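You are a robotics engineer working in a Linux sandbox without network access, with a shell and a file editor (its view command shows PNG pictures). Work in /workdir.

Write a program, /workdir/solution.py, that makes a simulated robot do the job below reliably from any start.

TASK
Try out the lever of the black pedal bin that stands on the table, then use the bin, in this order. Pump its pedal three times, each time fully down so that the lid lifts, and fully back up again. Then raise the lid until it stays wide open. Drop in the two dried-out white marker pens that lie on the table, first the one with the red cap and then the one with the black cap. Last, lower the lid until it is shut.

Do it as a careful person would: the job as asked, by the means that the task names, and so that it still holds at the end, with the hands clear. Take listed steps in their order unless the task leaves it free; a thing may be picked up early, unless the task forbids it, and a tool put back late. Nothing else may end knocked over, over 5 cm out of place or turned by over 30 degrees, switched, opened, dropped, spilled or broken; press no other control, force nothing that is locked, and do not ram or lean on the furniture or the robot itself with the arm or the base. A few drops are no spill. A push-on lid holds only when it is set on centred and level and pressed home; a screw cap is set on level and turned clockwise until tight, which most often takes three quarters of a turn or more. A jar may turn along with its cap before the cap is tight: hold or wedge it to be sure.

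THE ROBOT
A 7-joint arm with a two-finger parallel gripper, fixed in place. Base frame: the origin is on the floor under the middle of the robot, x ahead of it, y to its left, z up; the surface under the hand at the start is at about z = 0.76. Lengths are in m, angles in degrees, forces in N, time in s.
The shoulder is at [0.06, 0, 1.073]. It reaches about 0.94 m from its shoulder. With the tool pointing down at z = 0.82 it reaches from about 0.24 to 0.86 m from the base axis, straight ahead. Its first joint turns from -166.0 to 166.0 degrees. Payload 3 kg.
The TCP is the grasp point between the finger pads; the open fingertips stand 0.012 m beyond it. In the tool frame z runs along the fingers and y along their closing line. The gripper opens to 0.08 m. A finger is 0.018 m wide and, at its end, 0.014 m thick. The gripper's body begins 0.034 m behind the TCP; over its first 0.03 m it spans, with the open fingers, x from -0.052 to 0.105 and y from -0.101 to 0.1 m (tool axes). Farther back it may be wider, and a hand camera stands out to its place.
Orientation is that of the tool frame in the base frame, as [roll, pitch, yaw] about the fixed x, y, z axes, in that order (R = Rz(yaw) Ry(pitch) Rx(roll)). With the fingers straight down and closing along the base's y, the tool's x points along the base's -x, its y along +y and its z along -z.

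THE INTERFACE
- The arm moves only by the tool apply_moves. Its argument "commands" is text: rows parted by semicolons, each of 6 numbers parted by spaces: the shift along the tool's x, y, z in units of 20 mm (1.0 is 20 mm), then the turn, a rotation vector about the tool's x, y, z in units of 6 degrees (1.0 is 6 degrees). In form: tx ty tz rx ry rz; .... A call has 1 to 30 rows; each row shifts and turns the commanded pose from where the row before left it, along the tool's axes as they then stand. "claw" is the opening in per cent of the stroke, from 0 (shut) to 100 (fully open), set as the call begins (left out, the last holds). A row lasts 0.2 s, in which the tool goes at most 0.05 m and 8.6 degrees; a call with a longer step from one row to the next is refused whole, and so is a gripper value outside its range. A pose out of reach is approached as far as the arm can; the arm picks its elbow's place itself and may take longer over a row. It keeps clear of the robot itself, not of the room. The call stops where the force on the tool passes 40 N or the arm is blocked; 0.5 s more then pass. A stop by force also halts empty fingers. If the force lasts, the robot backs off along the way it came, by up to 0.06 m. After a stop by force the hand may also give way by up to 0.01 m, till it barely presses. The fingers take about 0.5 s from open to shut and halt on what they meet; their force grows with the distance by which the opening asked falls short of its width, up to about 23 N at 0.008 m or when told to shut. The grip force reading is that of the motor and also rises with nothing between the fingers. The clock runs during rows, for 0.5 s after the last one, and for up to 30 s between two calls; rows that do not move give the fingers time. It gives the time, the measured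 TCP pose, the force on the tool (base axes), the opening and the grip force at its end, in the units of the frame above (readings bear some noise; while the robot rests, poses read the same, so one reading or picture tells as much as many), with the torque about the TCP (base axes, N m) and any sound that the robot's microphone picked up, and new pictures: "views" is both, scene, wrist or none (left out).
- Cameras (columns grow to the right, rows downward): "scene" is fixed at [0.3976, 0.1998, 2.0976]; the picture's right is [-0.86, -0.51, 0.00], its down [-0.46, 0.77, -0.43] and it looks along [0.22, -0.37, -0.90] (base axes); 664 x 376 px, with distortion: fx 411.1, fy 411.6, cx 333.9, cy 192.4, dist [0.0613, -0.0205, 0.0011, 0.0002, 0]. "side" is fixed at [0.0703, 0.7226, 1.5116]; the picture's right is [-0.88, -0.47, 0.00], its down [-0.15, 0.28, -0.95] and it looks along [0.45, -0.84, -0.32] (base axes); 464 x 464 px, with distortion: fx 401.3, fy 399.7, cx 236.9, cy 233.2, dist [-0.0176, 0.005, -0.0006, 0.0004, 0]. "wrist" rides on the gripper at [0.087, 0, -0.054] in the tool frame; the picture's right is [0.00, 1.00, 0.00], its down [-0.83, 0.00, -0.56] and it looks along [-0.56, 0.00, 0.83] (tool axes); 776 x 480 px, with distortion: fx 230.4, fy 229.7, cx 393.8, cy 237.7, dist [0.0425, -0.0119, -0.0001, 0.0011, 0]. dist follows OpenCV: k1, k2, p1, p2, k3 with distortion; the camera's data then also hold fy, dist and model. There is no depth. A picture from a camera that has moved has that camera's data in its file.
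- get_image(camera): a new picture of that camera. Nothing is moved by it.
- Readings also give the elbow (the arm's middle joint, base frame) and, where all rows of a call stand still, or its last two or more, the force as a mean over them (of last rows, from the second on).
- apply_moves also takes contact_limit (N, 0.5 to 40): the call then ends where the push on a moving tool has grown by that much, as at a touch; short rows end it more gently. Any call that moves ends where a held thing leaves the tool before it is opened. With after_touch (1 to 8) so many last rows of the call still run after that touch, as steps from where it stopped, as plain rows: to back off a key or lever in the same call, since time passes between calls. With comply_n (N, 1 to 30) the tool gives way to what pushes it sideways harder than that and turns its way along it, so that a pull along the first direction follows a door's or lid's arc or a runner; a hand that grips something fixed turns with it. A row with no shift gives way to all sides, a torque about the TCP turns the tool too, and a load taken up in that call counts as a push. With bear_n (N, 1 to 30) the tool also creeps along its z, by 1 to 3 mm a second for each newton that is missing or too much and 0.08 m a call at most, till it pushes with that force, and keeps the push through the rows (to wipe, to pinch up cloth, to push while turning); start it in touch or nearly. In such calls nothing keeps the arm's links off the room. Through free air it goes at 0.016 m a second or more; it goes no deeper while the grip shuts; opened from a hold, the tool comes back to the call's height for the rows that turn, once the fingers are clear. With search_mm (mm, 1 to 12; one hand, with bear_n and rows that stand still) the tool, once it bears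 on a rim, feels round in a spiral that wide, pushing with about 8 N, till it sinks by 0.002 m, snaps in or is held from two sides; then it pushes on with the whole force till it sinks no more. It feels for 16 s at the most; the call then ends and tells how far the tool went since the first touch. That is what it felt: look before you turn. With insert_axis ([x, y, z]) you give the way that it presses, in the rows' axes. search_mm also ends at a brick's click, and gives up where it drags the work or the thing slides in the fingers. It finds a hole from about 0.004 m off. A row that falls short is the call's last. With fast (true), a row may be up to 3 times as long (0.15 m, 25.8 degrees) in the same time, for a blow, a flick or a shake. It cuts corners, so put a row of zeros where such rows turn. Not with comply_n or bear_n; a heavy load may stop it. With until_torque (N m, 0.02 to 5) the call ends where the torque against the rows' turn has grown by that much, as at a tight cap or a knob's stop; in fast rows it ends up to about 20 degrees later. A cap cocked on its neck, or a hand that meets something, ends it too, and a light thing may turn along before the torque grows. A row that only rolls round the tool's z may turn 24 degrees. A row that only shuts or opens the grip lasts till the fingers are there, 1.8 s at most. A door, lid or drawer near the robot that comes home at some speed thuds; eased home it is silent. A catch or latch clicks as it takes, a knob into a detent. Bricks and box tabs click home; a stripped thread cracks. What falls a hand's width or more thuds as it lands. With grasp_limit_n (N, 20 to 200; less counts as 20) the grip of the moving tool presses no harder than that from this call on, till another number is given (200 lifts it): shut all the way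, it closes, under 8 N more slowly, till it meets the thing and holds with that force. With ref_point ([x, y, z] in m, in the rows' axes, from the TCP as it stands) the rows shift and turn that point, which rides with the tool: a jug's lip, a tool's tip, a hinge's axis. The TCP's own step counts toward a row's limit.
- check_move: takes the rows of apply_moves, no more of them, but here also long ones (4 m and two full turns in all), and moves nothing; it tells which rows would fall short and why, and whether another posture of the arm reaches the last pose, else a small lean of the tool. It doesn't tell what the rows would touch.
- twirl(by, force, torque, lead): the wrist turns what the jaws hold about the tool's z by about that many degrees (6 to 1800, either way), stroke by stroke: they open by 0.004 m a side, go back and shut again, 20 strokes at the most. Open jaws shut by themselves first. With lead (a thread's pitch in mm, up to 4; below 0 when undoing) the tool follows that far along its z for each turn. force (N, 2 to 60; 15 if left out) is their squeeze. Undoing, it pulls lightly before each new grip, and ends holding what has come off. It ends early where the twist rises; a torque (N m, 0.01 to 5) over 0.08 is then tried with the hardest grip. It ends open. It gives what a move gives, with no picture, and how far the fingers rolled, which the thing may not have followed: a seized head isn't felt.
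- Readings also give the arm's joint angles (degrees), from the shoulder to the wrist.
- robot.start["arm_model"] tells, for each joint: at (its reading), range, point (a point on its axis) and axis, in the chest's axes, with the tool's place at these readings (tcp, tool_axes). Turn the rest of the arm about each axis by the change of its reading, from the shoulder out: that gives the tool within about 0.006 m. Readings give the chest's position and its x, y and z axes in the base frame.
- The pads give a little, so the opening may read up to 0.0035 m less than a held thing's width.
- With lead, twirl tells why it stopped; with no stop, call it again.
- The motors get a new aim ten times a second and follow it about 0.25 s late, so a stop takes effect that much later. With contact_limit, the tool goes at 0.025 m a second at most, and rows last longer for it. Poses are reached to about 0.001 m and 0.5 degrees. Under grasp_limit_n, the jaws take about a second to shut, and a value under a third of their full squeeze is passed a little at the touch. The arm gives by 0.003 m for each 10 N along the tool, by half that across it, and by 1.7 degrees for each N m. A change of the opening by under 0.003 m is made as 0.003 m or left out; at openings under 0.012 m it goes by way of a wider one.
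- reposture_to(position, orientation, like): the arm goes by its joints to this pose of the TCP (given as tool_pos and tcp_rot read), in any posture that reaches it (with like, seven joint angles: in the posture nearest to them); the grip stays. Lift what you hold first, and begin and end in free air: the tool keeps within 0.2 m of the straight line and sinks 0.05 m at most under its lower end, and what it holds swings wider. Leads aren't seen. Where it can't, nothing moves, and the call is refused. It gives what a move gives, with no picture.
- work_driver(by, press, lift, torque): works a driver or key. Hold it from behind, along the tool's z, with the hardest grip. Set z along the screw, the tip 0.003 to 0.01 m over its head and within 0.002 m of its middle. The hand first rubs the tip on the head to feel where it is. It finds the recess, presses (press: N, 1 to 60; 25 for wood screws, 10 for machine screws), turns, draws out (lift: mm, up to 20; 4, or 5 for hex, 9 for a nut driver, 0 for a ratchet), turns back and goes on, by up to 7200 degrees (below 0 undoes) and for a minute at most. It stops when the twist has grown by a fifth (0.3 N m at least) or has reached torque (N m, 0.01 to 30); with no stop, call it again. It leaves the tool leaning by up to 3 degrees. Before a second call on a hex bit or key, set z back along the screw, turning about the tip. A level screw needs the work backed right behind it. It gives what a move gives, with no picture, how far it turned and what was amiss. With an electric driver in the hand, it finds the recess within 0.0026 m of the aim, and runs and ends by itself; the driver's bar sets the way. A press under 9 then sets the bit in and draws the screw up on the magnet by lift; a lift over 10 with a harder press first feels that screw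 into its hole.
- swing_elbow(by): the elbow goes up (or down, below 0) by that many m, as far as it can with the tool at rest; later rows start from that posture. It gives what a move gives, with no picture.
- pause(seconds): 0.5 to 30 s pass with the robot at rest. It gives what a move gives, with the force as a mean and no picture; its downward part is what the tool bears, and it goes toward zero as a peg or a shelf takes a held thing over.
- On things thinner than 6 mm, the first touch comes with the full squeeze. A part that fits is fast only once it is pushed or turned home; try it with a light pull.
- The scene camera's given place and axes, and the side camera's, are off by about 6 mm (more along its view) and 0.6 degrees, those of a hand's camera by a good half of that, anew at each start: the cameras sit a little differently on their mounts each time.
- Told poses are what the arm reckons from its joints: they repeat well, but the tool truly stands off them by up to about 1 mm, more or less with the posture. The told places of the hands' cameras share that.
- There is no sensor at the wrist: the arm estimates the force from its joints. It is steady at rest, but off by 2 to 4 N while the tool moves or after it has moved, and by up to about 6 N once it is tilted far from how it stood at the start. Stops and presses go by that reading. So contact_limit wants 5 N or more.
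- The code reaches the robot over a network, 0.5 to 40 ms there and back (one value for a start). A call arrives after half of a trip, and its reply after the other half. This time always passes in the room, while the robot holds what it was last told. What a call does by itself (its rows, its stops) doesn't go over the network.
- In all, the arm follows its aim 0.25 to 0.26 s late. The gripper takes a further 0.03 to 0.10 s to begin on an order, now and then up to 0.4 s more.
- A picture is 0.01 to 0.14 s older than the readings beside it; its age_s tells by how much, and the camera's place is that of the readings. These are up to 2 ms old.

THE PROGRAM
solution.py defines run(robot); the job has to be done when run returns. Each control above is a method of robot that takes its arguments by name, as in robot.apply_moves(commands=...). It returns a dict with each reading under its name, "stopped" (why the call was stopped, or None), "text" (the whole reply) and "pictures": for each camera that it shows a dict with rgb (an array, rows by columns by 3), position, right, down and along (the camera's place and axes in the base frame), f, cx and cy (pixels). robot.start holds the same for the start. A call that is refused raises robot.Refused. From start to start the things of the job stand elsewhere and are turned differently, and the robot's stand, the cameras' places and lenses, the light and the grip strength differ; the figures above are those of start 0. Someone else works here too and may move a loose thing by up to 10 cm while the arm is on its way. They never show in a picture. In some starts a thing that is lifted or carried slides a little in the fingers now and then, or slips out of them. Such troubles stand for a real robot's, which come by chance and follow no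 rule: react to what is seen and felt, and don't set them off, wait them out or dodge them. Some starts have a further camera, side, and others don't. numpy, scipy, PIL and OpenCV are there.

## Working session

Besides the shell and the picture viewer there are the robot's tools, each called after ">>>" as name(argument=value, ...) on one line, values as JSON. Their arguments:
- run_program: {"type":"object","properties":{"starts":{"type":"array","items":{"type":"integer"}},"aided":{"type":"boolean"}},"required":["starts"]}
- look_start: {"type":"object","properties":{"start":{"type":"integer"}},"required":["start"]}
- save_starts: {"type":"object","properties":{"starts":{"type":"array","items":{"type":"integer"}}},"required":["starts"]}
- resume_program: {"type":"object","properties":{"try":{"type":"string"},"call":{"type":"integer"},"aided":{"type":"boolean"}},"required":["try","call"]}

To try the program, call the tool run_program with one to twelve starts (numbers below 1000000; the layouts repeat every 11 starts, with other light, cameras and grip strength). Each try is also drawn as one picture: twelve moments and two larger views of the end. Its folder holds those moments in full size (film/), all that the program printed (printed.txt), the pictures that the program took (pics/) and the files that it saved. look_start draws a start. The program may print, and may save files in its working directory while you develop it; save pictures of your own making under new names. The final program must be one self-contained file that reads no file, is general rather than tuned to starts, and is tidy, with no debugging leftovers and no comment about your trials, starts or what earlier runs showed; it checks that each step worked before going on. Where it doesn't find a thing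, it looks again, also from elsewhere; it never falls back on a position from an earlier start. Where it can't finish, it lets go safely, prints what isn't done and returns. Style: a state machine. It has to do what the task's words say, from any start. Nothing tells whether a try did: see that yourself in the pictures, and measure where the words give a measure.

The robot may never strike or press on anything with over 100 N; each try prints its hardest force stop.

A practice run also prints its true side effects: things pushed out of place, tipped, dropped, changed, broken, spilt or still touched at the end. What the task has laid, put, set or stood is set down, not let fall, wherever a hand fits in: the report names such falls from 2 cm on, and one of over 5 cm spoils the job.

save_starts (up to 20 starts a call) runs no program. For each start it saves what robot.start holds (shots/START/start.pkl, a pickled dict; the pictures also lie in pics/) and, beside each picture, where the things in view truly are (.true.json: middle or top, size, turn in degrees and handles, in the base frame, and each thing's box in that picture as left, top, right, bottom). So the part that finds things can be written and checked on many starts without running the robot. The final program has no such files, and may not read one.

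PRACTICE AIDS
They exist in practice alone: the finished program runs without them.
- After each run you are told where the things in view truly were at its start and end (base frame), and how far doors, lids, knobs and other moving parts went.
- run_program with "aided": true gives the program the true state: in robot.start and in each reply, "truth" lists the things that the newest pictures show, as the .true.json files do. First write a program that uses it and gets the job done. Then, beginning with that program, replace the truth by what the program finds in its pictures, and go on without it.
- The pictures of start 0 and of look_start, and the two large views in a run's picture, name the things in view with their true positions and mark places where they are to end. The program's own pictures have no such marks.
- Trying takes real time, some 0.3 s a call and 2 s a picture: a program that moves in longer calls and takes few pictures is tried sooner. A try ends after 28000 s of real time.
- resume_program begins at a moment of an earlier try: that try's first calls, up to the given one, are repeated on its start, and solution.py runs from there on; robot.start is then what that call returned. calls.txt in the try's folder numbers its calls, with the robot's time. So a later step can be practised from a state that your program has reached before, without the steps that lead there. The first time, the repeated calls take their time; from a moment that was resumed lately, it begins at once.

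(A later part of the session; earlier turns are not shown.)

```bash
cd /workdir; for s in 25 23 24; do echo $s; grep -E " (pen red 0.[3-9]|pen black 0.[3-9]|pick|bin|shove|nudge|grip|STOP|TROUBLE|inside|SEARCH) ?" runs/013_start$s/dbg.txt | cut -c1-140; done
```

```text
25
23 bin [0.5627 -0.5642 0.7853] 0.0000 [0.5379 0.4559 0.3372 0.6790 0.4353]
23 pen red 0.6517 [0.3347 -0.3695 0.7690] [0.3790 -0.9254 -0.0000] 0.2999
23 pen black 0.5420 [0.3651 -0.2933 0.7690] [-0.7031 0.7111 0.0000] 0.3354
61 pen red 0.6431 [0.3353 -0.3690 0.7690] [0.3842 -0.9233 -0.0000] 0.3000
61 pen black 0.6421 [0.3655 -0.2928 0.7690] [-0.7034 0.7108 0.0000] 0.3351
61 pick [0.0025 -0.0132 0.0673 -0.0001 0.3261] [0.0220] [-61.2 -7.79 6.44 148 2.55 43.9 11.4]
73 grip 0.0159 35.8 [1 0.9000 0.3000]
119 bin [0.5627 -0.5636 0.7889] 1.64 [0.6160 0.4391 0.3751 0.6402 0.5355]
119 pen red 0.5385 [0.4788 -0.4568 0.7690] [-0.7649 -0.6441 -0.0000] 0.1361
119 pen black 0.5145 [0.3661 -0.2921 0.7690] [-0.6988 0.7153 0.0000] 0.3353
137 pen red 0.6272 [0.4798 -0.4575 0.7690] [-0.7570 -0.6535 -0.0000] 0.1349
137 pen black 0.5557 [0.3663 -0.2930 0.7690] [-0.7021 0.7121 0.0000] 0.3345
137 pick [-0.0253 0.4552 0.8023 0.1363 -0.9377] [-0.0171] [-37.9 12.2 0.7325 127 -71.9 44 -50.9]
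137 nudge [-0.2513 0.5387 2.22 0.7907 0.8300 0.1200] [0.0061] [-63.1 7.74 18 135 -70.1 13.7 72.5]
173 pen red 0.6742 [0.3983 -0.5234 0.7690] [-0.7711 -0.6368 -0.0000] 0.1695
173 pen black 0.6004 [0.3659 -0.2925 0.7690] [-0.7024 0.7118 0.0000] 0.3351
173 pick [0.0286 0.0025 0.7187 -0.0219 0.4869] [0.0160] [-62.6 26.4 -12 103 44.7 75.5 45.1]
188 grip 0.0192 35.8 [1.5 1 1.6]
214 inside 0.9111
222 pen black 0.6519 [0.3653 -0.2923 0.7690] [-0.7003 0.7139 0.0000] 0.3364
222 pick [0.0139 0.3193 0.6394 -0.0020 0.5893] [0.0191] [-14.8 -19.4 -17.9 161 122 -2.57 50.9]
237 grip 0.0154 36.1 [2.8 0.6000 -1.1]
240 TROUBLE it found no way there; nothing moved
276 bin [0.5625 -0.5641 0.7807] 1.64 [0.5992 0.6000 0.1605 0.5006 0.5907]
309 inside 2.31
23
25 bin [0.7990 -0.0028 1.57] 0.0000 [0.5031 0.4058 0.5083 0.6865 0.4488]
25 pen red 0.6390 [0.6309 -0.2773 0.7690] [-0.3451 0.9386 0.0000] 0.3220
25 pen black 0.6374 [0.3992 -0.0737 0.7690] [-0.8201 -0.5722 -0.0000] 0.4062
59 pen red 0.6401 [0.6320 -0.2780 0.7690] [-0.3435 0.9391 0.0000] 0.3227
59 pick [-0.0013 -0.0013 0.0712 0.0001 -0.6640] [0.0220] [-29.8 24.2 -0.4259 104 3.38 55.2 37.8]
76 grip 0.0161 23.8 [0.3000 1 -0.5000]
122 bin [0.7989 -0.0027 1.58] 1.64 [0.5763 0.5776 0.5757 0.6920 0.5217]
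122 pen black 0.6512 [0.3980 -0.0737 0.7690] [-0.8214 -0.5704 -0.0000] 0.4072
122 pen red 0.6055 [0.6561 0.0132 0.7690] [0.0972 0.9953 0.0000] 0.1440
143 pen red 0.6625 [0.6573 0.0138 0.7690] [0.1062 0.9943 0.0000] 0.1428
143 pick [0.0301 0.4373 0.8595 0.1904 0.3209] [-0.0079] [11.6 10.8 3.34 130 -73.5 50.1 -43.3]
143 nudge [-0.5029 0.2371 3.03 0.8475 -0.9040 0.1200] [0.0068] [0.0703 4.62 6.58 137 -59.7 19.4 66.8]
178 pen red 0.6797 [0.6518 -0.0927 0.7690] [0.0549 0.9985 0.0000] 0.1726
178 pick [-0.0270 -0.0550 0.6576 -0.0083 -0.9886] [0.0159] [-21.6 19.8 -2.69 112 40.5 66.9 49.5]
192 grip 0.0158 24.2 [-0.9000 -0.1000 0.3000]
218 inside 0.9917
229 pen black 0.5920 [0.3987 -0.0745 0.7690] [-0.8213 -0.5704 -0.0000] 0.4063
229 pick [-0.0013 -0.0069 0.1593 -0.0003 -0.8569] [0.0220] [-12.2 -27.2 -0.1230 165 -8.94 48.4 -40.4]
240 grip 0.0161 23.9 [0.6000 1.4 1.2]
252 STOP stopped in row 15: the force on the tool changed by as much as was asked; the commanded pose now lies on the row's line, as far alo
285 bin [0.8057 -0.0151 1.69] 0.0000 [0.5593 0.4407 0.4731 0.6836 0.5374]
285 pen black 0.6302 [0.6699 -0.0593 0.7690] [0.4099 -0.9121 -0.0000] 0.1431
328 pen black 0.6706 [0.6702 -0.0581 0.7690] [0.4162 -0.9093 -0.0000] 0.1408
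328 pick [-0.0398 0.2719 0.9000 0.2000 -0.9614] [-0.0029] [-31.2 6.79 29.9 137 -110 30.4 -39.2]
328 nudge [-0.8410 -0.5057 0.2595 0.8176 -0.4932 0.1200] [0.0060] [-21.9 11.2 3.32 129 95.4 39.1 65.4]
367 pen black 0.6568 [0.6397 0.0450 0.7690] [0.1926 -0.9813 -0.0000] 0.1743
367 pick [-0.0178 0.1396 0.6485 0.1075 -0.5221] [0.0160] [6.49 8.33 9.49 131 -56.4 47.3 -53.4]
382 grip 0.0158 24.1 [1.6 -0.4000 0.3000]
405 inside 1.84
24
23 bin [0.5622 -0.5707 0.7856] 0.0000 [0.3769 0.4062 0.4464 0.6978 0.4490]
23 pen black 0.6748 [0.2697 -0.3280 0.7690] [0.0084 1.0000 0.0000] 0.3802
23 pen red 0.6316 [0.1820 -0.5322 0.7690] [-0.9653 0.2612 -0.0000] 0.3823
58 pen black 0.6079 [0.2702 -0.3292 0.7690] [0.0490 0.9988 0.0000] 0.3772
58 pen black 0.5809 [0.2705 -0.3295 0.7690] [0.0490 0.9988 0.0000] 0.3768
58 pen red 0.5660 [0.1816 -0.5334 0.7690] [-0.9649 0.2626 -0.0000] 0.3822
58 pick [0.0008 -0.0237 0.0260 -0.0000 -1] [0.0220] [-82.5 8.1 1.49 128 -2.24 44.1 -62.8]
71 grip 0.0157 38.2 [0.6000 -0.5000 1.1]
121 bin [0.5619 -0.5707 0.7880] 1.64 [0.5227 0.5132 0.4746 0.6793 0.4953]
121 pen black 0.6652 [0.2698 -0.3288 0.7690] [0.0131 0.9999 0.0000] 0.3794
121 pen red 0.6258 [0.4699 -0.4545 0.7690] [-0.7762 -0.6305 -0.0000] 0.1485
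138 pen black 0.6260 [0.2699 -0.3285 0.7690] [0.0050 1.0000 0.0000] 0.3795
138 pen red 0.5997 [0.4700 -0.4558 0.7690] [-0.7727 -0.6347 -0.0000] 0.1474
138 pick [-0.0317 0.4421 0.8318 0.1776 -0.3255] [-0.0054] [-39.7 11.2 3.14 129 -75.4 45.1 -46.7]
138 nudge [-0.3325 0.1919 2.51 -0.8839 -0.7460 0.1200] [0.0060] [-52.6 4.73 0.0432 139 28.2 17.7 -42.1]
169 pen red 0.6354 [0.5563 -0.3900 0.7690] [-0.7680 -0.6404 -0.0000] 0.1810
169 pen black 0.6306 [0.2701 -0.3284 0.7690] [0.0066 1.0000 0.0000] 0.3794
169 pick [-0.0193 0.0771 0.3230 0.1591 -0.3174] [0.0167] [-32.6 17.8 3.31 115 -29.4 47.5 -55.1]
185 grip 0.0155 37.9 [1.1 -0.3000 -0.3000]
206 inside 0.9139
214 pen black 0.6687 [0.2689 -0.3283 0.7690] [0.0095 1.0000 0.0000] 0.3811
214 pick [-0.0020 0.0119 0.0396 0.0000 -0.2230] [0.0220] [-60 -21 -0.0672 161 1.64 41.6 28.5]
226 grip 0.0155 37.9 [1.3 -0.5000 0.9000]
271 bin [0.5620 -0.5707 0.7870] 1.64 [0.5198 0.4100 0.4763 0.6520 0.4915]
271 pen black 0.5955 [0.4363 -0.5242 0.7690] [0.3592 0.9333 0.0000] 0.1343
292 pen black 0.6182 [0.4375 -0.5241 0.7690] [0.3603 0.9329 0.0000] 0.1333
292 pick [0.0530 0.3089 0.8734 0.1604 0.3233] [-0.0098] [-48.1 9.88 -3.9 131 -107 23.1 -43.2]
292 nudge [-0.9000 0.1749 -0.3043 0.4730 0.9213 0.1200] [0.0061] [-68.4 17.7 -0.0500 121 82.7 42.4 62.7]
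328 pen black 0.6620 [0.4717 -0.4212 0.7690] [0.3708 0.9287 0.0000] 0.1749
328 pick [0.0245 0.0507 0.5909 -0.0005 0.6365] [0.0163] [-35.5 7.34 -0.6018 132 -51.9 42.4 -67.2]
342 grip 0.0172 38 [1.6 -0.9000 2.1]
366 inside 2.12
```

```bash
cd /workdir; ls; ls src dev; wc -l src/*; cat dev/build.sh; cat dev/ed.py
```

```text
__pycache__
dev
pics
runs
shots
solution.py
src
start0
view
dev:
base.py
build.sh
calib.py
clut.pkl
dbg.py
ds.py
e1.py
e2.py
e3.py
e4.py
ed.py
ex1.py
ex2.py
ex3.py
ex4.py
ex5.py
ex6.py
geo.py
harness_wall.py
kin.py
lib.py
mont.py
mounts.pkl
opt1.py
opt2.py
rv.py
sum.py
t1.py
t10.py
t11.py
t12.py
t13.py
t14.py
t15.py
t16.py
t17.py
t18.py
t19.py
t2.py
t20.py
t21.py
t22.py
t23.py
t24.py
t3.py
t4.py
t5.py
t6.py
t7.py
t8.py
t9.py

src:
s1_geometry.py
s2_things.py
s3_vision.py
s3b_table.py
s4_arm.py
s5_plans.py
s6_job.py
   77 src/s1_geometry.py
  106 src/s2_things.py
  229 src/s3_vision.py
  179 src/s3b_table.py
  347 src/s4_arm.py
  245 src/s5_plans.py
  416 src/s6_job.py
 1599 total
#!/bin/bash
cd /workdir
cat src/s1_geometry.py src/s2_things.py src/s3_vision.py src/s3b_table.py src/s4_arm.py src/s5_plans.py src/s6_job.py > /tmp/sol.py
if [ "$1" = final ]; then grep -v '^ *dbg(' /tmp/sol.py > solution.py; else cat /tmp/sol.py dev/dbg.py > solution.py; fi
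python3 -m py_compile solution.py && wc -l solution.py
def sub(f,a,b):
    f='/workdir/src/'+{'1':'s1_geometry','2':'s2_things','3':'s3_vision','3b':'s3b_table','4':'s4_arm','5':'s5_plans','6':'s6_job'}[str(f)]+'.py'
    s=open(f).read(); assert s.count(a)==1,(f,a,s.count(a)); open(f,'w').write(s.replace(a,b))
def between(f,a,z,b):
    f='/workdir/src/'+{'1':'s1_geometry','2':'s2_things','3':'s3_vision','3b':'s3b_table','4':'s4_arm','5':'s5_plans','6':'s6_job'}[str(f)]+'.py'
    s=open(f).read(); assert s.count(a)==1,(f,a,s.count(a)); i=s.index(a); j=s.index(z,i) if z else len(s); open(f,'w').write(s[:i]+b+s[j:])
```

```bash
cd /workdir; cat src/s1_geometry* src/s2_things*
```

```text
"""Pump a pedal bin's pedal, raise its lid, drop two marker pens in and lower the lid.

The program is a state machine (class Job). It finds the bin, the pens and the clutter in its
pictures, plans each hand pose against a model of the arm and the room, and checks each step.
Lengths are in metres and angles in radians, unless a name says otherwise.
"""
from enum import Enum

import cv2
import numpy as np
from scipy import ndimage
from scipy.spatial.transform import Rotation

# ----------------------------------------------------------------------------------------------
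# Geometry
# ----------------------------------------------------------------------------------------------

TABLE_Z = 0.76
UP = np.array([0.0, 0.0, 1.0])


def unit(v):
    v = np.asarray(v, float)
    return v / np.linalg.norm(v, axis=-1, keepdims=True)


def turn(vector):
    """Rotation matrices of rotation vectors."""
    return Rotation.from_rotvec(vector).as_matrix()


def turn_of(matrix):
    """Rotation vectors of rotation matrices."""
    return Rotation.from_matrix(matrix).as_rotvec()


def frame(z, x):
    """Axes (as columns) with the given z, and with x as near to the given one as can be."""
    z = unit(z)
    x = unit(x - z * np.sum(np.asarray(x) * z, -1, keepdims=True))
    return np.stack([x, np.cross(z, x), z], -1)


def heading(angle):
    """Level unit vectors."""
    angle = np.asarray(angle, float)
    return np.stack([np.cos(angle), np.sin(angle), np.zeros_like(angle)], -1)


def rings(profile, count):
    """Points on level circles about the z axis; the profile lists (radius, z)."""
    around = heading(np.linspace(0, 2 * np.pi, count, endpoint=False))
    return np.vstack([radius * around + z * UP for radius, z in profile])


def box_points(x, y, z, step):
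    """Points on the faces of a box."""
    lines = [np.linspace(a, b, int(np.ceil((b - a) / step)) + 1) for a, b in (x, y, z)]
    grid = np.stack(np.meshgrid(*lines, indexing="ij"), -1)
    shell = np.ones(grid.shape[:3], bool)
    shell[1:-1, 1:-1, 1:-1] = False
    return grid[shell]


def cylinder_gap(points, centre, radius, bottom, top):
    """Signed distance from an upright cylinder."""
    out = np.hypot(points[..., 0] - centre[0], points[..., 1] - centre[1]) - radius
    over = np.maximum(points[..., 2] - top, bottom - points[..., 2])
    return np.where((out > 0) & (over > 0), np.hypot(out, over), np.maximum(out, over))


def box_gap(points, low, high):
    """Signed distance from a box that is square to the axes."""
    out = np.maximum(np.array(low) - points, points - np.array(high))
    return np.linalg.norm(np.maximum(out, 0), axis=-1) + np.minimum(out.max(-1), 0)


# ----------------------------------------------------------------------------------------------
# The things of the job
# ----------------------------------------------------------------------------------------------

def plate(x0, x1, half0, half1, corner, z0, z1):
    """Corner points of a flat plate with rounded corners; it is half0 wide at x0, half1 at x1."""
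    outline = []
    for k, (x, y) in enumerate([(x1, half1), (x0, half0), (x0, -half0), (x1, -half1)]):
        middle = np.array([x, y, 0]) - corner * np.sqrt(2) * heading((k + 0.5) * np.pi / 2)
        outline.append(middle + corner * heading(np.linspace(k, k + 1, 4) * np.pi / 2))
    outline = np.vstack(outline)
    return np.vstack([outline + z0 * UP, outline + z1 * UP])


class Bin:
    """The bin's shape and place. Its frame stands on the table, with x toward the pedal."""

    RADIUS = 0.125
    RIM_Z = 0.347
    HINGE = np.array([-0.125, 0.0, 0.349])
    WIDE_OPEN = np.radians(94)
    TAB_Z = 0.3527
    PEDAL_Z = 0.043
    PEDAL_TRAVEL = 0.027
    FIXED_PARTS = {
        "body": rings([(0.123, 0.0), (0.1225, 0.02), (0.122, 0.34)], 72),
        "band": rings([(0.124, 0.3365), (0.124, 0.346)], 72),
        "pedal": plate(0.128, 0.175, 0.046, 0.046, 0.01, 0.037, PEDAL_Z),
    }
    LID_PARTS = {
        "lid": rings([(0.123, 0.346), (0.125, 0.349), (0.125, 0.3555), (0.115, 0.365),
                      (0.103, 0.373), (0.085, 0.378), (0.05, 0.3865), (0.02, 0.388)], 72),
        "tab": plate(0.11, 0.145, 0.039, 0.035, 0.005, 0.3505, 0.355),
    }

    def __init__(self, x, y, yaw):
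        self.pose = np.array([x, y, yaw])
        self.origin = np.array([x, y, TABLE_Z])
        self.axes = turn(yaw * UP)
        self.side = 1.0 if self.local(np.zeros(3))[1] > 0 else -1.0

    def world(self, points):
        return np.asarray(points, float) @ self.axes.T + self.origin

    def local(self, points):
        return (points - self.origin) @ self.axes

    def near_side(self, points):
        """World points, from bin coordinates whose y counts toward the robot."""
        return self.world(np.asarray(points, float) * [1, self.side, 1])

    def square_to_robot(self):
        """A bin at this place, turned so that the robot is straight to its near side."""
        x, y, _ = self.pose
        return Bin(x, y, np.arctan2(y, x) + self.side * np.pi / 2)

    def outward(self, point):
        """The level direction from the bin's middle to a point."""
        return unit((point - self.origin) * [1, 1, 0])

    @classmethod
    def swing(cls, points, lid):
        """Where points of the shut lid are once it has turned by this angle (bin frame)."""
        return (points - cls.HINGE) @ turn([0, lid, 0]) + cls.HINGE

    def parts(self, lid):
        """The convex parts as world points, by name."""
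        swung = {name: self.swing(points, lid) for name, points in self.LID_PARTS.items()}
        return {name: self.world(points) for name, points in {**self.FIXED_PARTS, **swung}.items()}

    def gap(self, points, lid):
        """Signed distance from the bin; the top of an open bin is hollow."""
        local = self.local(points)
        on_lid = self.swing(local, -lid)
        body = cylinder_gap(local, (0, 0), self.RADIUS, -1, self.RIM_Z)
        if lid > 1:
            body = np.maximum(body, -cylinder_gap(local, (0, 0), self.RADIUS - 0.01, 0.23, 1))
        return np.minimum.reduce([
            body,
            box_gap(local, (0.12, -0.045, 0.015), (0.175, 0.045, self.PEDAL_Z)),
            cylinder_gap(on_lid, (0, 0), self.RADIUS, self.RIM_Z, 0.365),
            cylinder_gap(on_lid, (0, 0), 0.105, self.RIM_Z, 0.39),
            box_gap(on_lid, (0.11, -0.038, 0.35), (0.147, 0.038, 0.356))])


class Pen:
    """A marker on the table: the middle of its white barrel and the unit vector toward its cap."""

    LENGTH = 0.135
    RADIUS = 0.009
    BARREL_OFFSET = 0.0205

    def __init__(self, colour, barrel, toward_cap):
        self.colour, self.barrel, self.axis = colour, barrel, toward_cap
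        self.middle = barrel + self.BARREL_OFFSET * toward_cap

    def hull(self):
        ends = rings([(self.RADIUS + 0.002, end * self.LENGTH / 2) for end in (-1, 1)], 8)
        return self.middle + ends @ frame(self.axis, UP).T

    def gap(self, points):
        along = np.clip((points - self.middle) @ self.axis, -self.LENGTH / 2, self.LENGTH / 2)
        nearest = self.middle + along[..., None] * self.axis
        return np.linalg.norm(points - nearest, axis=-1) - self.RADIUS
```

```bash
cd /workdir; cat src/s3_vision.py src/s3b_table.py
```

```text
# ----------------------------------------------------------------------------------------------
# Seeing: pictures, and the bin in them
# ----------------------------------------------------------------------------------------------

MOUNT_PLAY = [0.003, 0.003, 0.005, 0.005, 0.005, 0.005]


class View:
    """A picture and its camera. The mount is the camera's own shift and turn off its told place."""

    def __init__(self, picture, mount):
        self.rgb = np.ascontiguousarray(picture["rgb"]).astype(np.float32)
        self.grey = cv2.GaussianBlur(self.rgb.mean(2), (0, 0), 0.7)
        self.slopes = slopes_of(self.grey, 1.0)
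        self.clear = np.ones(self.grey.shape, np.float32)
        self.told_place = np.array(picture["position"])
        self.told_axes = np.array([picture[name] for name in ("right", "down", "along")]).T
        self.focal = np.array([picture["f"], picture.get("fy", picture["f"])])
        self.centre = np.array([picture["cx"], picture["cy"]])
        self.dist = np.array(picture.get("dist", np.zeros(5)))
        self.mount = mount

    @property
    def place(self):
        return self.told_place + self.told_axes @ self.mount[:3]

    def ahead(self, points):
        """Points in the camera's axes."""
        return (points - self.place) @ self.told_axes @ turn(self.mount[3:])

    def project(self, points):
        """The pixels of points; those behind the camera fall far outside the picture."""
        ahead = self.ahead(points)
        x, y = np.moveaxis(ahead[..., :2] / np.maximum(ahead[..., 2:], 1e-3), -1, 0)
        k1, k2, p1, p2, k3 = self.dist
        r2 = np.minimum(x * x + y * y, 4.0)
        gain = 1 + r2 * (k1 + r2 * (k2 + r2 * k3))
        bent = np.stack([x * gain + 2 * p1 * x * y + p2 * (r2 + 2 * x * x),
                         y * gain + 2 * p2 * x * y + p1 * (r2 + 2 * y * y)], -1)
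        return np.where(ahead[..., 2:] > 1e-3, bent * self.focal + self.centre, -1e4)

    @staticmethod
    def sample(image, pixels):
        """An image's values at the pixels; zero outside it."""
        flat = pixels.reshape(-1, 2).astype(np.float32)
        grid = np.pad(flat, ((0, -len(flat) % 512 or 512), (0, 0))).reshape(-1, 512, 2)
        values = cv2.remap(image, grid, None, cv2.INTER_LINEAR).reshape(-1, *image.shape[2:])
        return values[:len(flat)].reshape(pixels.shape[:-1] + image.shape[2:])

    def sees(self, pixels):
        return self.sample(self.clear, pixels) > 0.99

    def cover(self, things, margin=0):
        """An image that is 1 where convex things, each given by its points, are in view."""
        image = np.zeros(self.grey.shape, np.float32)
        for points in things:
            pixels = self.project(points[self.ahead(points)[:, 2] > 0.005])
            if len(pixels) > 2:
                cv2.fillConvexPoly(image, cv2.convexHull(np.int32(pixels.round())), 1)
        return cv2.dilate(image, np.ones((2 * margin + 1,) * 2))

    def across(self, points, tangents):
        """The pixels of points on an edge, and the unit vectors along and across it there."""
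        pixels = self.project(points)
        along = unit(self.project(points + 1e-3 * tangents) - pixels + 1e-9)
        return pixels, along, along[..., ::-1] * [1, -1]

    def outline(self, parts, spacing=6):
        """Points where convex parts stand against the background, their tangents and parts."""
        hulls = {}
        for name, points in parts.items():
            ahead = self.ahead(points)
            keep = ahead[:, 2] > 0.01
            if keep.sum() > 2:
                flat = (ahead[keep, :2] / ahead[keep, 2:] * self.focal).astype(np.float32)
                order = cv2.convexHull(flat, returnPoints=False)[:, 0]
                order = np.r_[order, order[0]]
                hulls[name] = points[keep][order], flat[order], ahead[keep, 2][order]
        found = [(np.zeros((0, 3)), np.zeros((0, 3)), np.zeros(0, str))]
        for name, (corners, flat, depth) in hulls.items():
            way = np.r_[0, np.cumsum(np.linalg.norm(np.diff(flat, axis=0), axis=1))]
            at = np.arange(0, way[-1], spacing)
            k = np.searchsorted(way, at, "right") - 1
            share = ((at - way[k]) / (way[k + 1] - way[k]))[:, None]
            spots = flat[k] + share * (flat[k + 1] - flat[k])
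            share = share / (share + (1 - share) * (depth[k + 1] / depth[k])[:, None])
            points = corners[k] + share * (corners[k + 1] - corners[k])
            keep = self.sees(self.project(points))
            for other, (_, ring, _) in hulls.items():
                if other != name:
                    side, to = np.diff(ring, axis=0), spots[:, None] - ring[:-1]
                    keep &= (side[:, 0] * to[..., 1] - side[:, 1] * to[..., 0]).min(1) < 0
            found.append((points[keep], unit(corners[k + 1] - corners[k])[keep],
                          np.full(keep.sum(), name)))
        return tuple(np.concatenate(column) for column in zip(*found))

    def snap(self, points, tangents, reach):
        """The picture's edges within reach of an outline: pixels, normals and strengths (0..1)."""
        pixels, along, across = self.across(points, tangents)
        offsets = np.arange(-reach - 1, reach + 1.1, 0.5)
        strip = (pixels[:, None, None] + offsets[:, None, None] * across[:, None, None]
                 + np.arange(-3, 4)[:, None] * along[:, None, None])
        profile = self.sample(self.grey, strip).mean(2)
        slope = np.abs(profile[:, 2:] - profile[:, :-2])
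        before, slope, after, offsets = slope[:, :-2], slope[:, 1:-1], slope[:, 2:], offsets[2:-2]
        strength = slope / (slope + 1 + 0.05 * profile[:, 2:-2]) * (slope >= np.maximum(before, after))
        best = np.arange(len(pixels)), (strength * np.exp(-(offsets / reach) ** 2)).argmax(1)
        bend = np.minimum(before[best] - 2 * slope[best] + after[best], -1e-6)
        offset = offsets[best[1]] + np.clip(0.25 * (before[best] - after[best]) / bend, -0.25, 0.25)
        strength = strength[best] * self.sees(strip[:, [0, -1], 3]).all(1)
        return pixels + offset[:, None] * across, across, strength

    def support(self, parts, only=None):
        """For each point of the parts' outline, how plainly the picture has an edge there."""
        points, tangents, names = self.outline(parts, spacing=4)
        keep = np.isin(names, only or list(parts))
        pixels, along, across = self.across(points[keep], tangents[keep])
        slopes = self.sample(self.slopes, pixels)
        return np.sum(slopes * across, -1) ** 2 - np.sum(slopes * along, -1) ** 2


def slopes_of(grey, blur):
    """The gradient of a grey image, scaled so that any plain edge has about unit length."""
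    grey = cv2.GaussianBlur(grey, (0, 0), blur)
    slopes = np.stack(np.gradient(grey)[::-1], -1)
    floor = (0.5 + 0.02 * grey[..., None]) / blur
    return slopes / np.sqrt(np.sum(slopes ** 2, -1, keepdims=True) + floor ** 2)


def level_grid(low, high, step, z):
    """A level grid of points whose rows run along y and whose columns run along x."""
    x, y = np.meshgrid(np.arange(low[0], high[0], step), np.arange(low[1], high[1], step))
    return np.stack([x, y, np.full_like(x, z)], -1)


def bin_spots(views, count=4):
    """The likeliest places of the bin: where the pictures show a dark disc as wide as its top."""
    step, span = 0.004, 36
    grid = level_grid((0.1, -1.0), (1.2, 1.0), step, TABLE_Z + Bin.TAB_Z)
    x, y = np.meshgrid(*[np.arange(-span, span + 1) * step] * 2)
    ring = np.exp(-((np.hypot(x, y) - Bin.RADIUS) / step) ** 2)
    ring = ring / ring.sum() * np.exp(2j * np.arctan2(y, x))
    disc = np.hypot(x, y) < Bin.RADIUS - 0.01
    total = 0.0
    for view in views:
        pixels = view.project(grid)
        grey, seen = view.sample(view.grey, pixels), view.sees(pixels)
        slopes = slopes_of(grey, 1.0) * ndimage.binary_erosion(seen, iterations=3)[..., None]
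        edges = (slopes[..., 0] + 1j * slopes[..., 1]) ** 2
        round_edge = cv2.filter2D(edges.real, -1, ring.real) + cv2.filter2D(edges.imag, -1, ring.imag)
        bright = cv2.filter2D(1.0 * (seen & (grey > 110)), -1, disc / disc.sum())
        total += ndimage.maximum_filter(round_edge, 7) + 0.2 * round_edge - bright
    peaks = total == ndimage.maximum_filter(total, 15)
    return grid[peaks][np.argsort(-total[peaks])[:count], :2]


def bin_yaw(spot, lid, views):
    """The turn of a bin at this spot that best explains the edges of its pedal, tab and lid."""
    yaws = np.radians(np.arange(0, 360, 3))
    only = ["pedal", "tab", "lid"] if lid > 0.1 else ["pedal", "tab"]
    sums = [sum(view.support(Bin(*spot, yaw).parts(lid), only).sum() for view in views)
            for yaw in yaws]
    return yaws[np.argmax(ndimage.gaussian_filter1d(sums, 1, mode="wrap"))]


def fit_bin(bin, lid, views, reaches, mount=None, only=None, play=0.05):
    """The bin moved till its outline lies on the pictures' edges, sought within so many pixels.

    Play is how far off the bin is likely to be. A mount that is given is that of all the views,
    and is fitted too.
    """
    spread = np.array([play, play, 6 * play] + ([] if mount is None else MOUNT_PLAY))
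    first = bin.pose
    for reach in reaches:
        slopes, misses, weights = [], [], []
        for view in views:
            points, tangents, names = view.outline(bin.parts(lid), spacing=4)
            keep = np.isin(names, only or names)
            points = points[keep]
            edges, across, strength = view.snap(points, tangents[keep], reach)
            pixels, ray = view.project(points), points - view.place
            effect = np.stack([np.sum((view.project(points + 1e-5 * axis) - pixels) * across, 1)
                               for axis in np.eye(3)], 1) / 1e-5
            slopes.append(np.c_[effect[:, :2], np.cross(points - bin.origin, effect)[:, 2],
                                -effect @ view.told_axes, np.cross(effect, ray) @ view.told_axes])
            misses.append(np.sum((edges - pixels) * across, 1))
            weights.append(strength ** 2)
        slopes, misses = np.vstack(slopes)[:, :len(spread)], np.concatenate(misses)
        off = np.r_[bin.pose - first, [] if mount is None else mount]
        step = np.zeros(len(spread))
        for _ in range(8):
            weight = np.concatenate(weights) / (1 + (3 * (misses - slopes @ step) / reach) ** 2)
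            step = np.linalg.solve((slopes.T * weight) @ slopes + np.diag(spread ** -2),
                                   slopes.T @ (weight * misses) - off / spread ** 2)
        bin = Bin(*bin.pose + step[:3])
        if mount is not None:
            mount += step[3:]
    return bin


def bin_support(bin, lid, views):
    """How plainly the pictures show the bin's outline: near 0 where there is none, 1 at most."""
    supports = [view.support(bin.parts(lid)) for view in views]
    return np.concatenate(supports + [np.zeros(30)]).mean()


def locate_bin(spot, views, known):
    """The bin near this spot and its lid's angle. One that was known before may stand open."""
    guesses = []
    for lid in (0.0, Bin.WIDE_OPEN) if known else (0.0,):
        bin = Bin(*spot, bin_yaw(spot, lid, views))
        middle = fit_bin(bin, lid, views, (10, 8, 5, 3), only=["body", "band"]).pose[:2]
        guesses.append((Bin(*middle, bin_yaw(middle, lid, views)), lid))
        if known:
            guesses.append((known, lid))
    fits = [(fit_bin(bin, lid, views, (5, 3), play=0.005), lid) for bin, lid in guesses]
    return max(fits, key=lambda fit: bin_support(*fit, views))


def lid_angle(bin, view):
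    """The lid's angle in a picture, or None where the picture doesn't tell."""
    angles, scores = np.radians(np.arange(0, 97)), []
    for angle in angles:
        parts = bin.parts(angle)
        support = view.support({name: parts[name] for name in Bin.LID_PARTS})
        scores.append(support.sum() / (len(support) + 15))
    return angles[np.argmax(scores)] if max(scores) > 0.25 else None


# ----------------------------------------------------------------------------------------------
# Seeing: the pens and the clutter on the dark cloth
# ----------------------------------------------------------------------------------------------

def over_cloth(view, bin):
    """The picture in multiples of the colour of the cloth round the bin."""
    pixels = view.project(bin.world(rings([(r, 0.0) for r in np.arange(0.15, 0.45, 0.02)], 90)))
    colours = view.sample(view.rgb, pixels[view.sees(pixels)])
    if len(colours) < 50:
        colours = view.rgb.reshape(-1, 3)
    greys = colours.mean(1)
    cloth = colours[greys <= 1.6 * np.percentile(greys, 30)]
    return view.rgb / np.maximum(np.median(cloth, 0), 4).astype(np.float32)


def behind_bin(view, bin, lid, points):
    """Which of the points the bin hides."""
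    cover = view.cover(bin.parts(lid).values())
    touch = np.sum((bin.origin - view.place)[:2] ** 2) - Bin.RADIUS ** 2
    beyond = np.sum((points - view.place)[..., :2] ** 2, -1) > touch
    return beyond & (view.sample(cover, view.project(points)) > 0)


def white_bars(white, step):
    """How much each place looks like the middle of a white barrel on dark cloth, and its angle."""
    x, y = np.meshgrid(*[np.arange(-20, 21) * step] * 2)
    angles, scores = np.radians(np.arange(0, 180, 10)), []
    for angle in angles:
        u, v = x * np.cos(angle) + y * np.sin(angle), y * np.cos(angle) - x * np.sin(angle)
        means = []
        for at_u, at_v, half_u, half_v in [(0.017, 0, 0.017, 0.005), (0, 0.022, 0.036, 0.004),
                                           (0.052, 0, 0.006, 0.007)]:
            box = np.float32((abs(u - at_u) <= half_u) & (abs(v - at_v) <= half_v))
            means.append([cv2.filter2D(white, -1, b / b.sum()) for b in (box, box[::-1, ::-1])])
        barrel, flanks, ends = np.array(means)
        around = np.maximum(ends.max(0), 0.7 * flanks.min(0) + 0.3 * flanks.max(0))
        scores.append((barrel.min(0) - around) / (barrel.max(0) + 1.5))
    return np.max(scores, 0), angles[np.argmax(scores, 0)]


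def trace_pen(view, relative, spot, angle):
    """The pen whose white barrel lies about here and its likeness (0..1), or None."""
    patch = level_grid((-0.09, -0.03), (0.0901, 0.0301), 0.001, 0.0)
    u, v = patch[..., 0], patch[..., 1]
    core = (abs(u) < 0.03) & (abs(v) < 0.005)
    for _ in range(4):
        axes = turn(angle * UP)
        colours = view.sample(relative, view.project(spot + patch @ axes.T))
        white = colours.min(2)
        level = np.median(white[core])
        weight = np.clip((white - 1) / max(level - 1, 1) * 4 - 1.5, 0, 1)
        middle = weight * (abs(u) < 0.028) * (abs(v) < 0.016) + 1e-9
        slope, aside = np.polyfit(u.ravel(), v.ravel(), 1, w=np.sqrt(middle.ravel()))
        barrel = (weight[abs(v[:, 0]) < 0.006].mean(0) > 0.7) & (abs(u[0]) < 0.052)
        if not barrel.any():
            return None
        ends = u[0][barrel][[0, -1]]
        spot, angle = spot + axes @ [ends.mean(), aside, 0], angle + np.clip(slope, -0.1, 0.1)
    slant = abs(unit(spot - view.place) @ axes)
    width = middle.sum() / 55 * 0.001 * slant[2] / np.hypot(slant[1], slant[2])
    if not (0.068 < ends[1] - ends[0] < 0.092 and 0.012 < width < 0.023 and level > 3.5):
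        return None
    redness = (colours[..., 0] - colours[..., 1:].max(2)) / level
    collars, caps = ([(abs(u - at * way) < half) & (abs(v) < 0.007) for way in (1, -1)]
                     for at, half in ((0.044, 0.003), (0.064, 0.011)))
    colour = "red" if max(redness[part].mean() for part in collars + caps) > 0.2 else "black"
    sign = redness if colour == "red" else np.minimum(white, 2.5)
    beside = (abs(v) > 0.012) & (abs(v) < 0.02)
    contrasts = [abs(sign[cap].mean() - sign[beside & cap.any(0)].mean()) for cap in caps]
    toward_cap = axes[:, 0] * (1 if contrasts[0] > contrasts[1] else -1)
    ray = (view.place - spot) @ axes
    spot = spot + axes[:, 0] * 0.8 * Pen.RADIUS * ray[0] / ray[2]
    alone = np.mean(colours.max(2)[(abs(v) > 0.019) & (abs(u) < 0.06)] < 1.9)
    even = np.mean(abs(colours[core] / level - 1) < 0.3)
    return Pen(colour, spot, toward_cap), alone * even


def find_pens(views, bin, lid, middle, span):
    """Pens within the span of a place, as (score, pen), with the likeliest first."""
    step = 0.003
    grid = level_grid(middle - span, middle + span, step, TABLE_Z + Pen.RADIUS)
    relatives = [over_cloth(view, bin) for view in views]
    whites, sights = [], []
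    for view, relative in zip(views, relatives):
        pixels, ray = view.project(grid), view.place - grid
        seen = view.sees(pixels) & ~behind_bin(view, bin, lid, grid) & (unit(ray)[..., 2] > 0.5)
        whites.append(np.where(seen, view.sample(relative.min(2), pixels), np.inf))
        sights.append(ndimage.minimum_filter(seen, 21) * unit(ray)[..., 2] ** 2 / ray[..., 2])
    scores, angles = white_bars(np.nan_to_num(np.min(whites, 0), posinf=0), step)
    found = []
    for peak in zip(*np.nonzero((scores == ndimage.maximum_filter(scores, 11)) & (scores > 0.3))):
        traces = [(sight[peak], trace_pen(view, relative, grid[peak], angles[peak]))
                  for view, relative, sight in zip(views, relatives, sights) if sight[peak] > 0]
        good = [(sight, *trace) for sight, trace in traces if trace]
        if good:
            likeness = sum(sight * like for sight, _, like in good) / sum(s for s, _ in traces)
            pen = max(good, key=lambda entry: entry[0])[1]
            found.append((scores[peak] * likeness, pen))
    return sorted(found, key=lambda entry: -entry[0])


def lies_there(pen, view, bin):
    """Whether the picture is white along the pen's barrel, as far as that is in view."""
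    pixels = view.project(pen.barrel + np.linspace(-0.033, 0.033, 23)[:, None] * pen.axis)
    white = view.sample(over_cloth(view, bin).min(2), pixels) > 2.2
    return np.mean(white | ~view.sees(pixels)) > 0.7


def white_in_bin(view, bin):
    """How much white a picture from over the open bin shows in it, counted in pen barrels."""
    step, barrel_area = 0.002, 0.00144
    floor = level_grid((-0.18, -0.18), (0.18, 0.18), step, 0.035)
    grey = cv2.GaussianBlur(view.sample(view.rgb, view.project(bin.world(floor))).mean(2), (0, 0), 1.2)
    ground = cv2.morphologyEx(grey, cv2.MORPH_OPEN, cv2.getStructuringElement(cv2.MORPH_ELLIPSE, (23, 23)))
    x, y = floor[..., 0], floor[..., 1]
    lever = (x > 0.055) & (abs(y) < 0.02)
    patches, _ = ndimage.label((grey > 2 * ground + 3) & (np.hypot(x, y) < 0.16) & ~lever)
    shares = np.bincount(patches.ravel())[1:] * step ** 2 / barrel_area
    return shares[shares > 0.15].sum()


class Clutter:
    """The space near the bin that other things may take up: all that no picture shows clear."""

    STEP = 0.005
    TALLEST = 0.16
    LOW, HIGH = np.array([-0.6, -0.35, 0.0]), np.array([0.6, 0.6, 0.25])

    def __init__(self, bin):
        self.bin = bin
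        lines = [np.arange(a, b, self.STEP) for a, b in zip(self.LOW, self.HIGH)]
        self.cells = bin.near_side(np.stack(np.meshgrid(*lines, indexing="ij"), -1))
        self.unseen = self.cells[..., 2] < TABLE_Z + self.TALLEST
        self.cloth_votes = np.zeros(self.unseen.shape[:2])
        self.field = None

    def carve(self, view, bin, lid):
        """Clear the space through which the picture shows dark cloth or the bin."""
        dark = cv2.GaussianBlur(over_cloth(view, bin), (0, 0), 0.8).max(2) < 1.7
        patches, _ = ndimage.label(dark)
        dark &= np.bincount(patches.ravel())[patches] > 1500
        verdicts = np.where(dark, 1, -1).astype(np.float32) * view.clear

        def verdict(points):
            return view.sample(verdicts, view.project(points)) * ~behind_bin(view, bin, lid, points)

        self.cloth_votes += verdict(self.cells[:, :, 0])
        self.unseen[self.unseen] = verdict(self.cells[self.unseen]) < 0.5

    def table_top(self):
        """The table's extent, without its very edge."""
        patches, _ = ndimage.label(ndimage.binary_opening(self.cloth_votes > 0.5, np.ones((9, 9))))
        largest = patches == 1 + np.argmax(np.bincount(patches.ravel(), minlength=2)[1:])
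        corners = cv2.boxPoints(cv2.minAreaRect(np.argwhere(largest.T).astype(np.float32)))
        top = cv2.fillConvexPoly(np.zeros(largest.shape, np.uint8), corners.astype(np.int32), 1)
        return ndimage.binary_erosion(top, iterations=3, border_value=1)

    def settle(self, bin, pens):
        """Work out the distances, leaving out the things that have a model of their own."""
        taken = self.unseen & self.table_top()[..., None]
        points = self.cells[taken]
        gaps = [bin.gap(points, 0.0) - 0.007] + [pen.gap(points) for pen in pens]
        taken[taken] = np.min(gaps, 0) > 0.018
        taken = ndimage.binary_opening(taken, np.ones((2, 2, 1)))
        grounded = taken & (self.cells[..., 2] < TABLE_Z + 0.02)
        taken = ndimage.binary_propagation(grounded, np.ones((3, 3, 3)), taken)
        self.taken = np.logical_or.accumulate(taken[..., ::-1], 2)[..., ::-1]
        self.field = self.STEP * (ndimage.distance_transform_edt(~self.taken)
                                  - ndimage.distance_transform_edt(self.taken))

    def gap(self, points):
        local = self.bin.local(points) * [1, self.bin.side, 1]
        index = np.moveaxis((local - self.LOW) / self.STEP, -1, 0)
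        near = ndimage.map_coordinates(self.field, index, order=1, mode="nearest")
        near += np.maximum(local[..., 2] - self.HIGH[2], 0)
        inside = np.minimum(local - self.LOW, self.HIGH - local)[..., 0]
        return np.minimum(near, np.maximum(inside, local[..., 2] - self.TALLEST))
```

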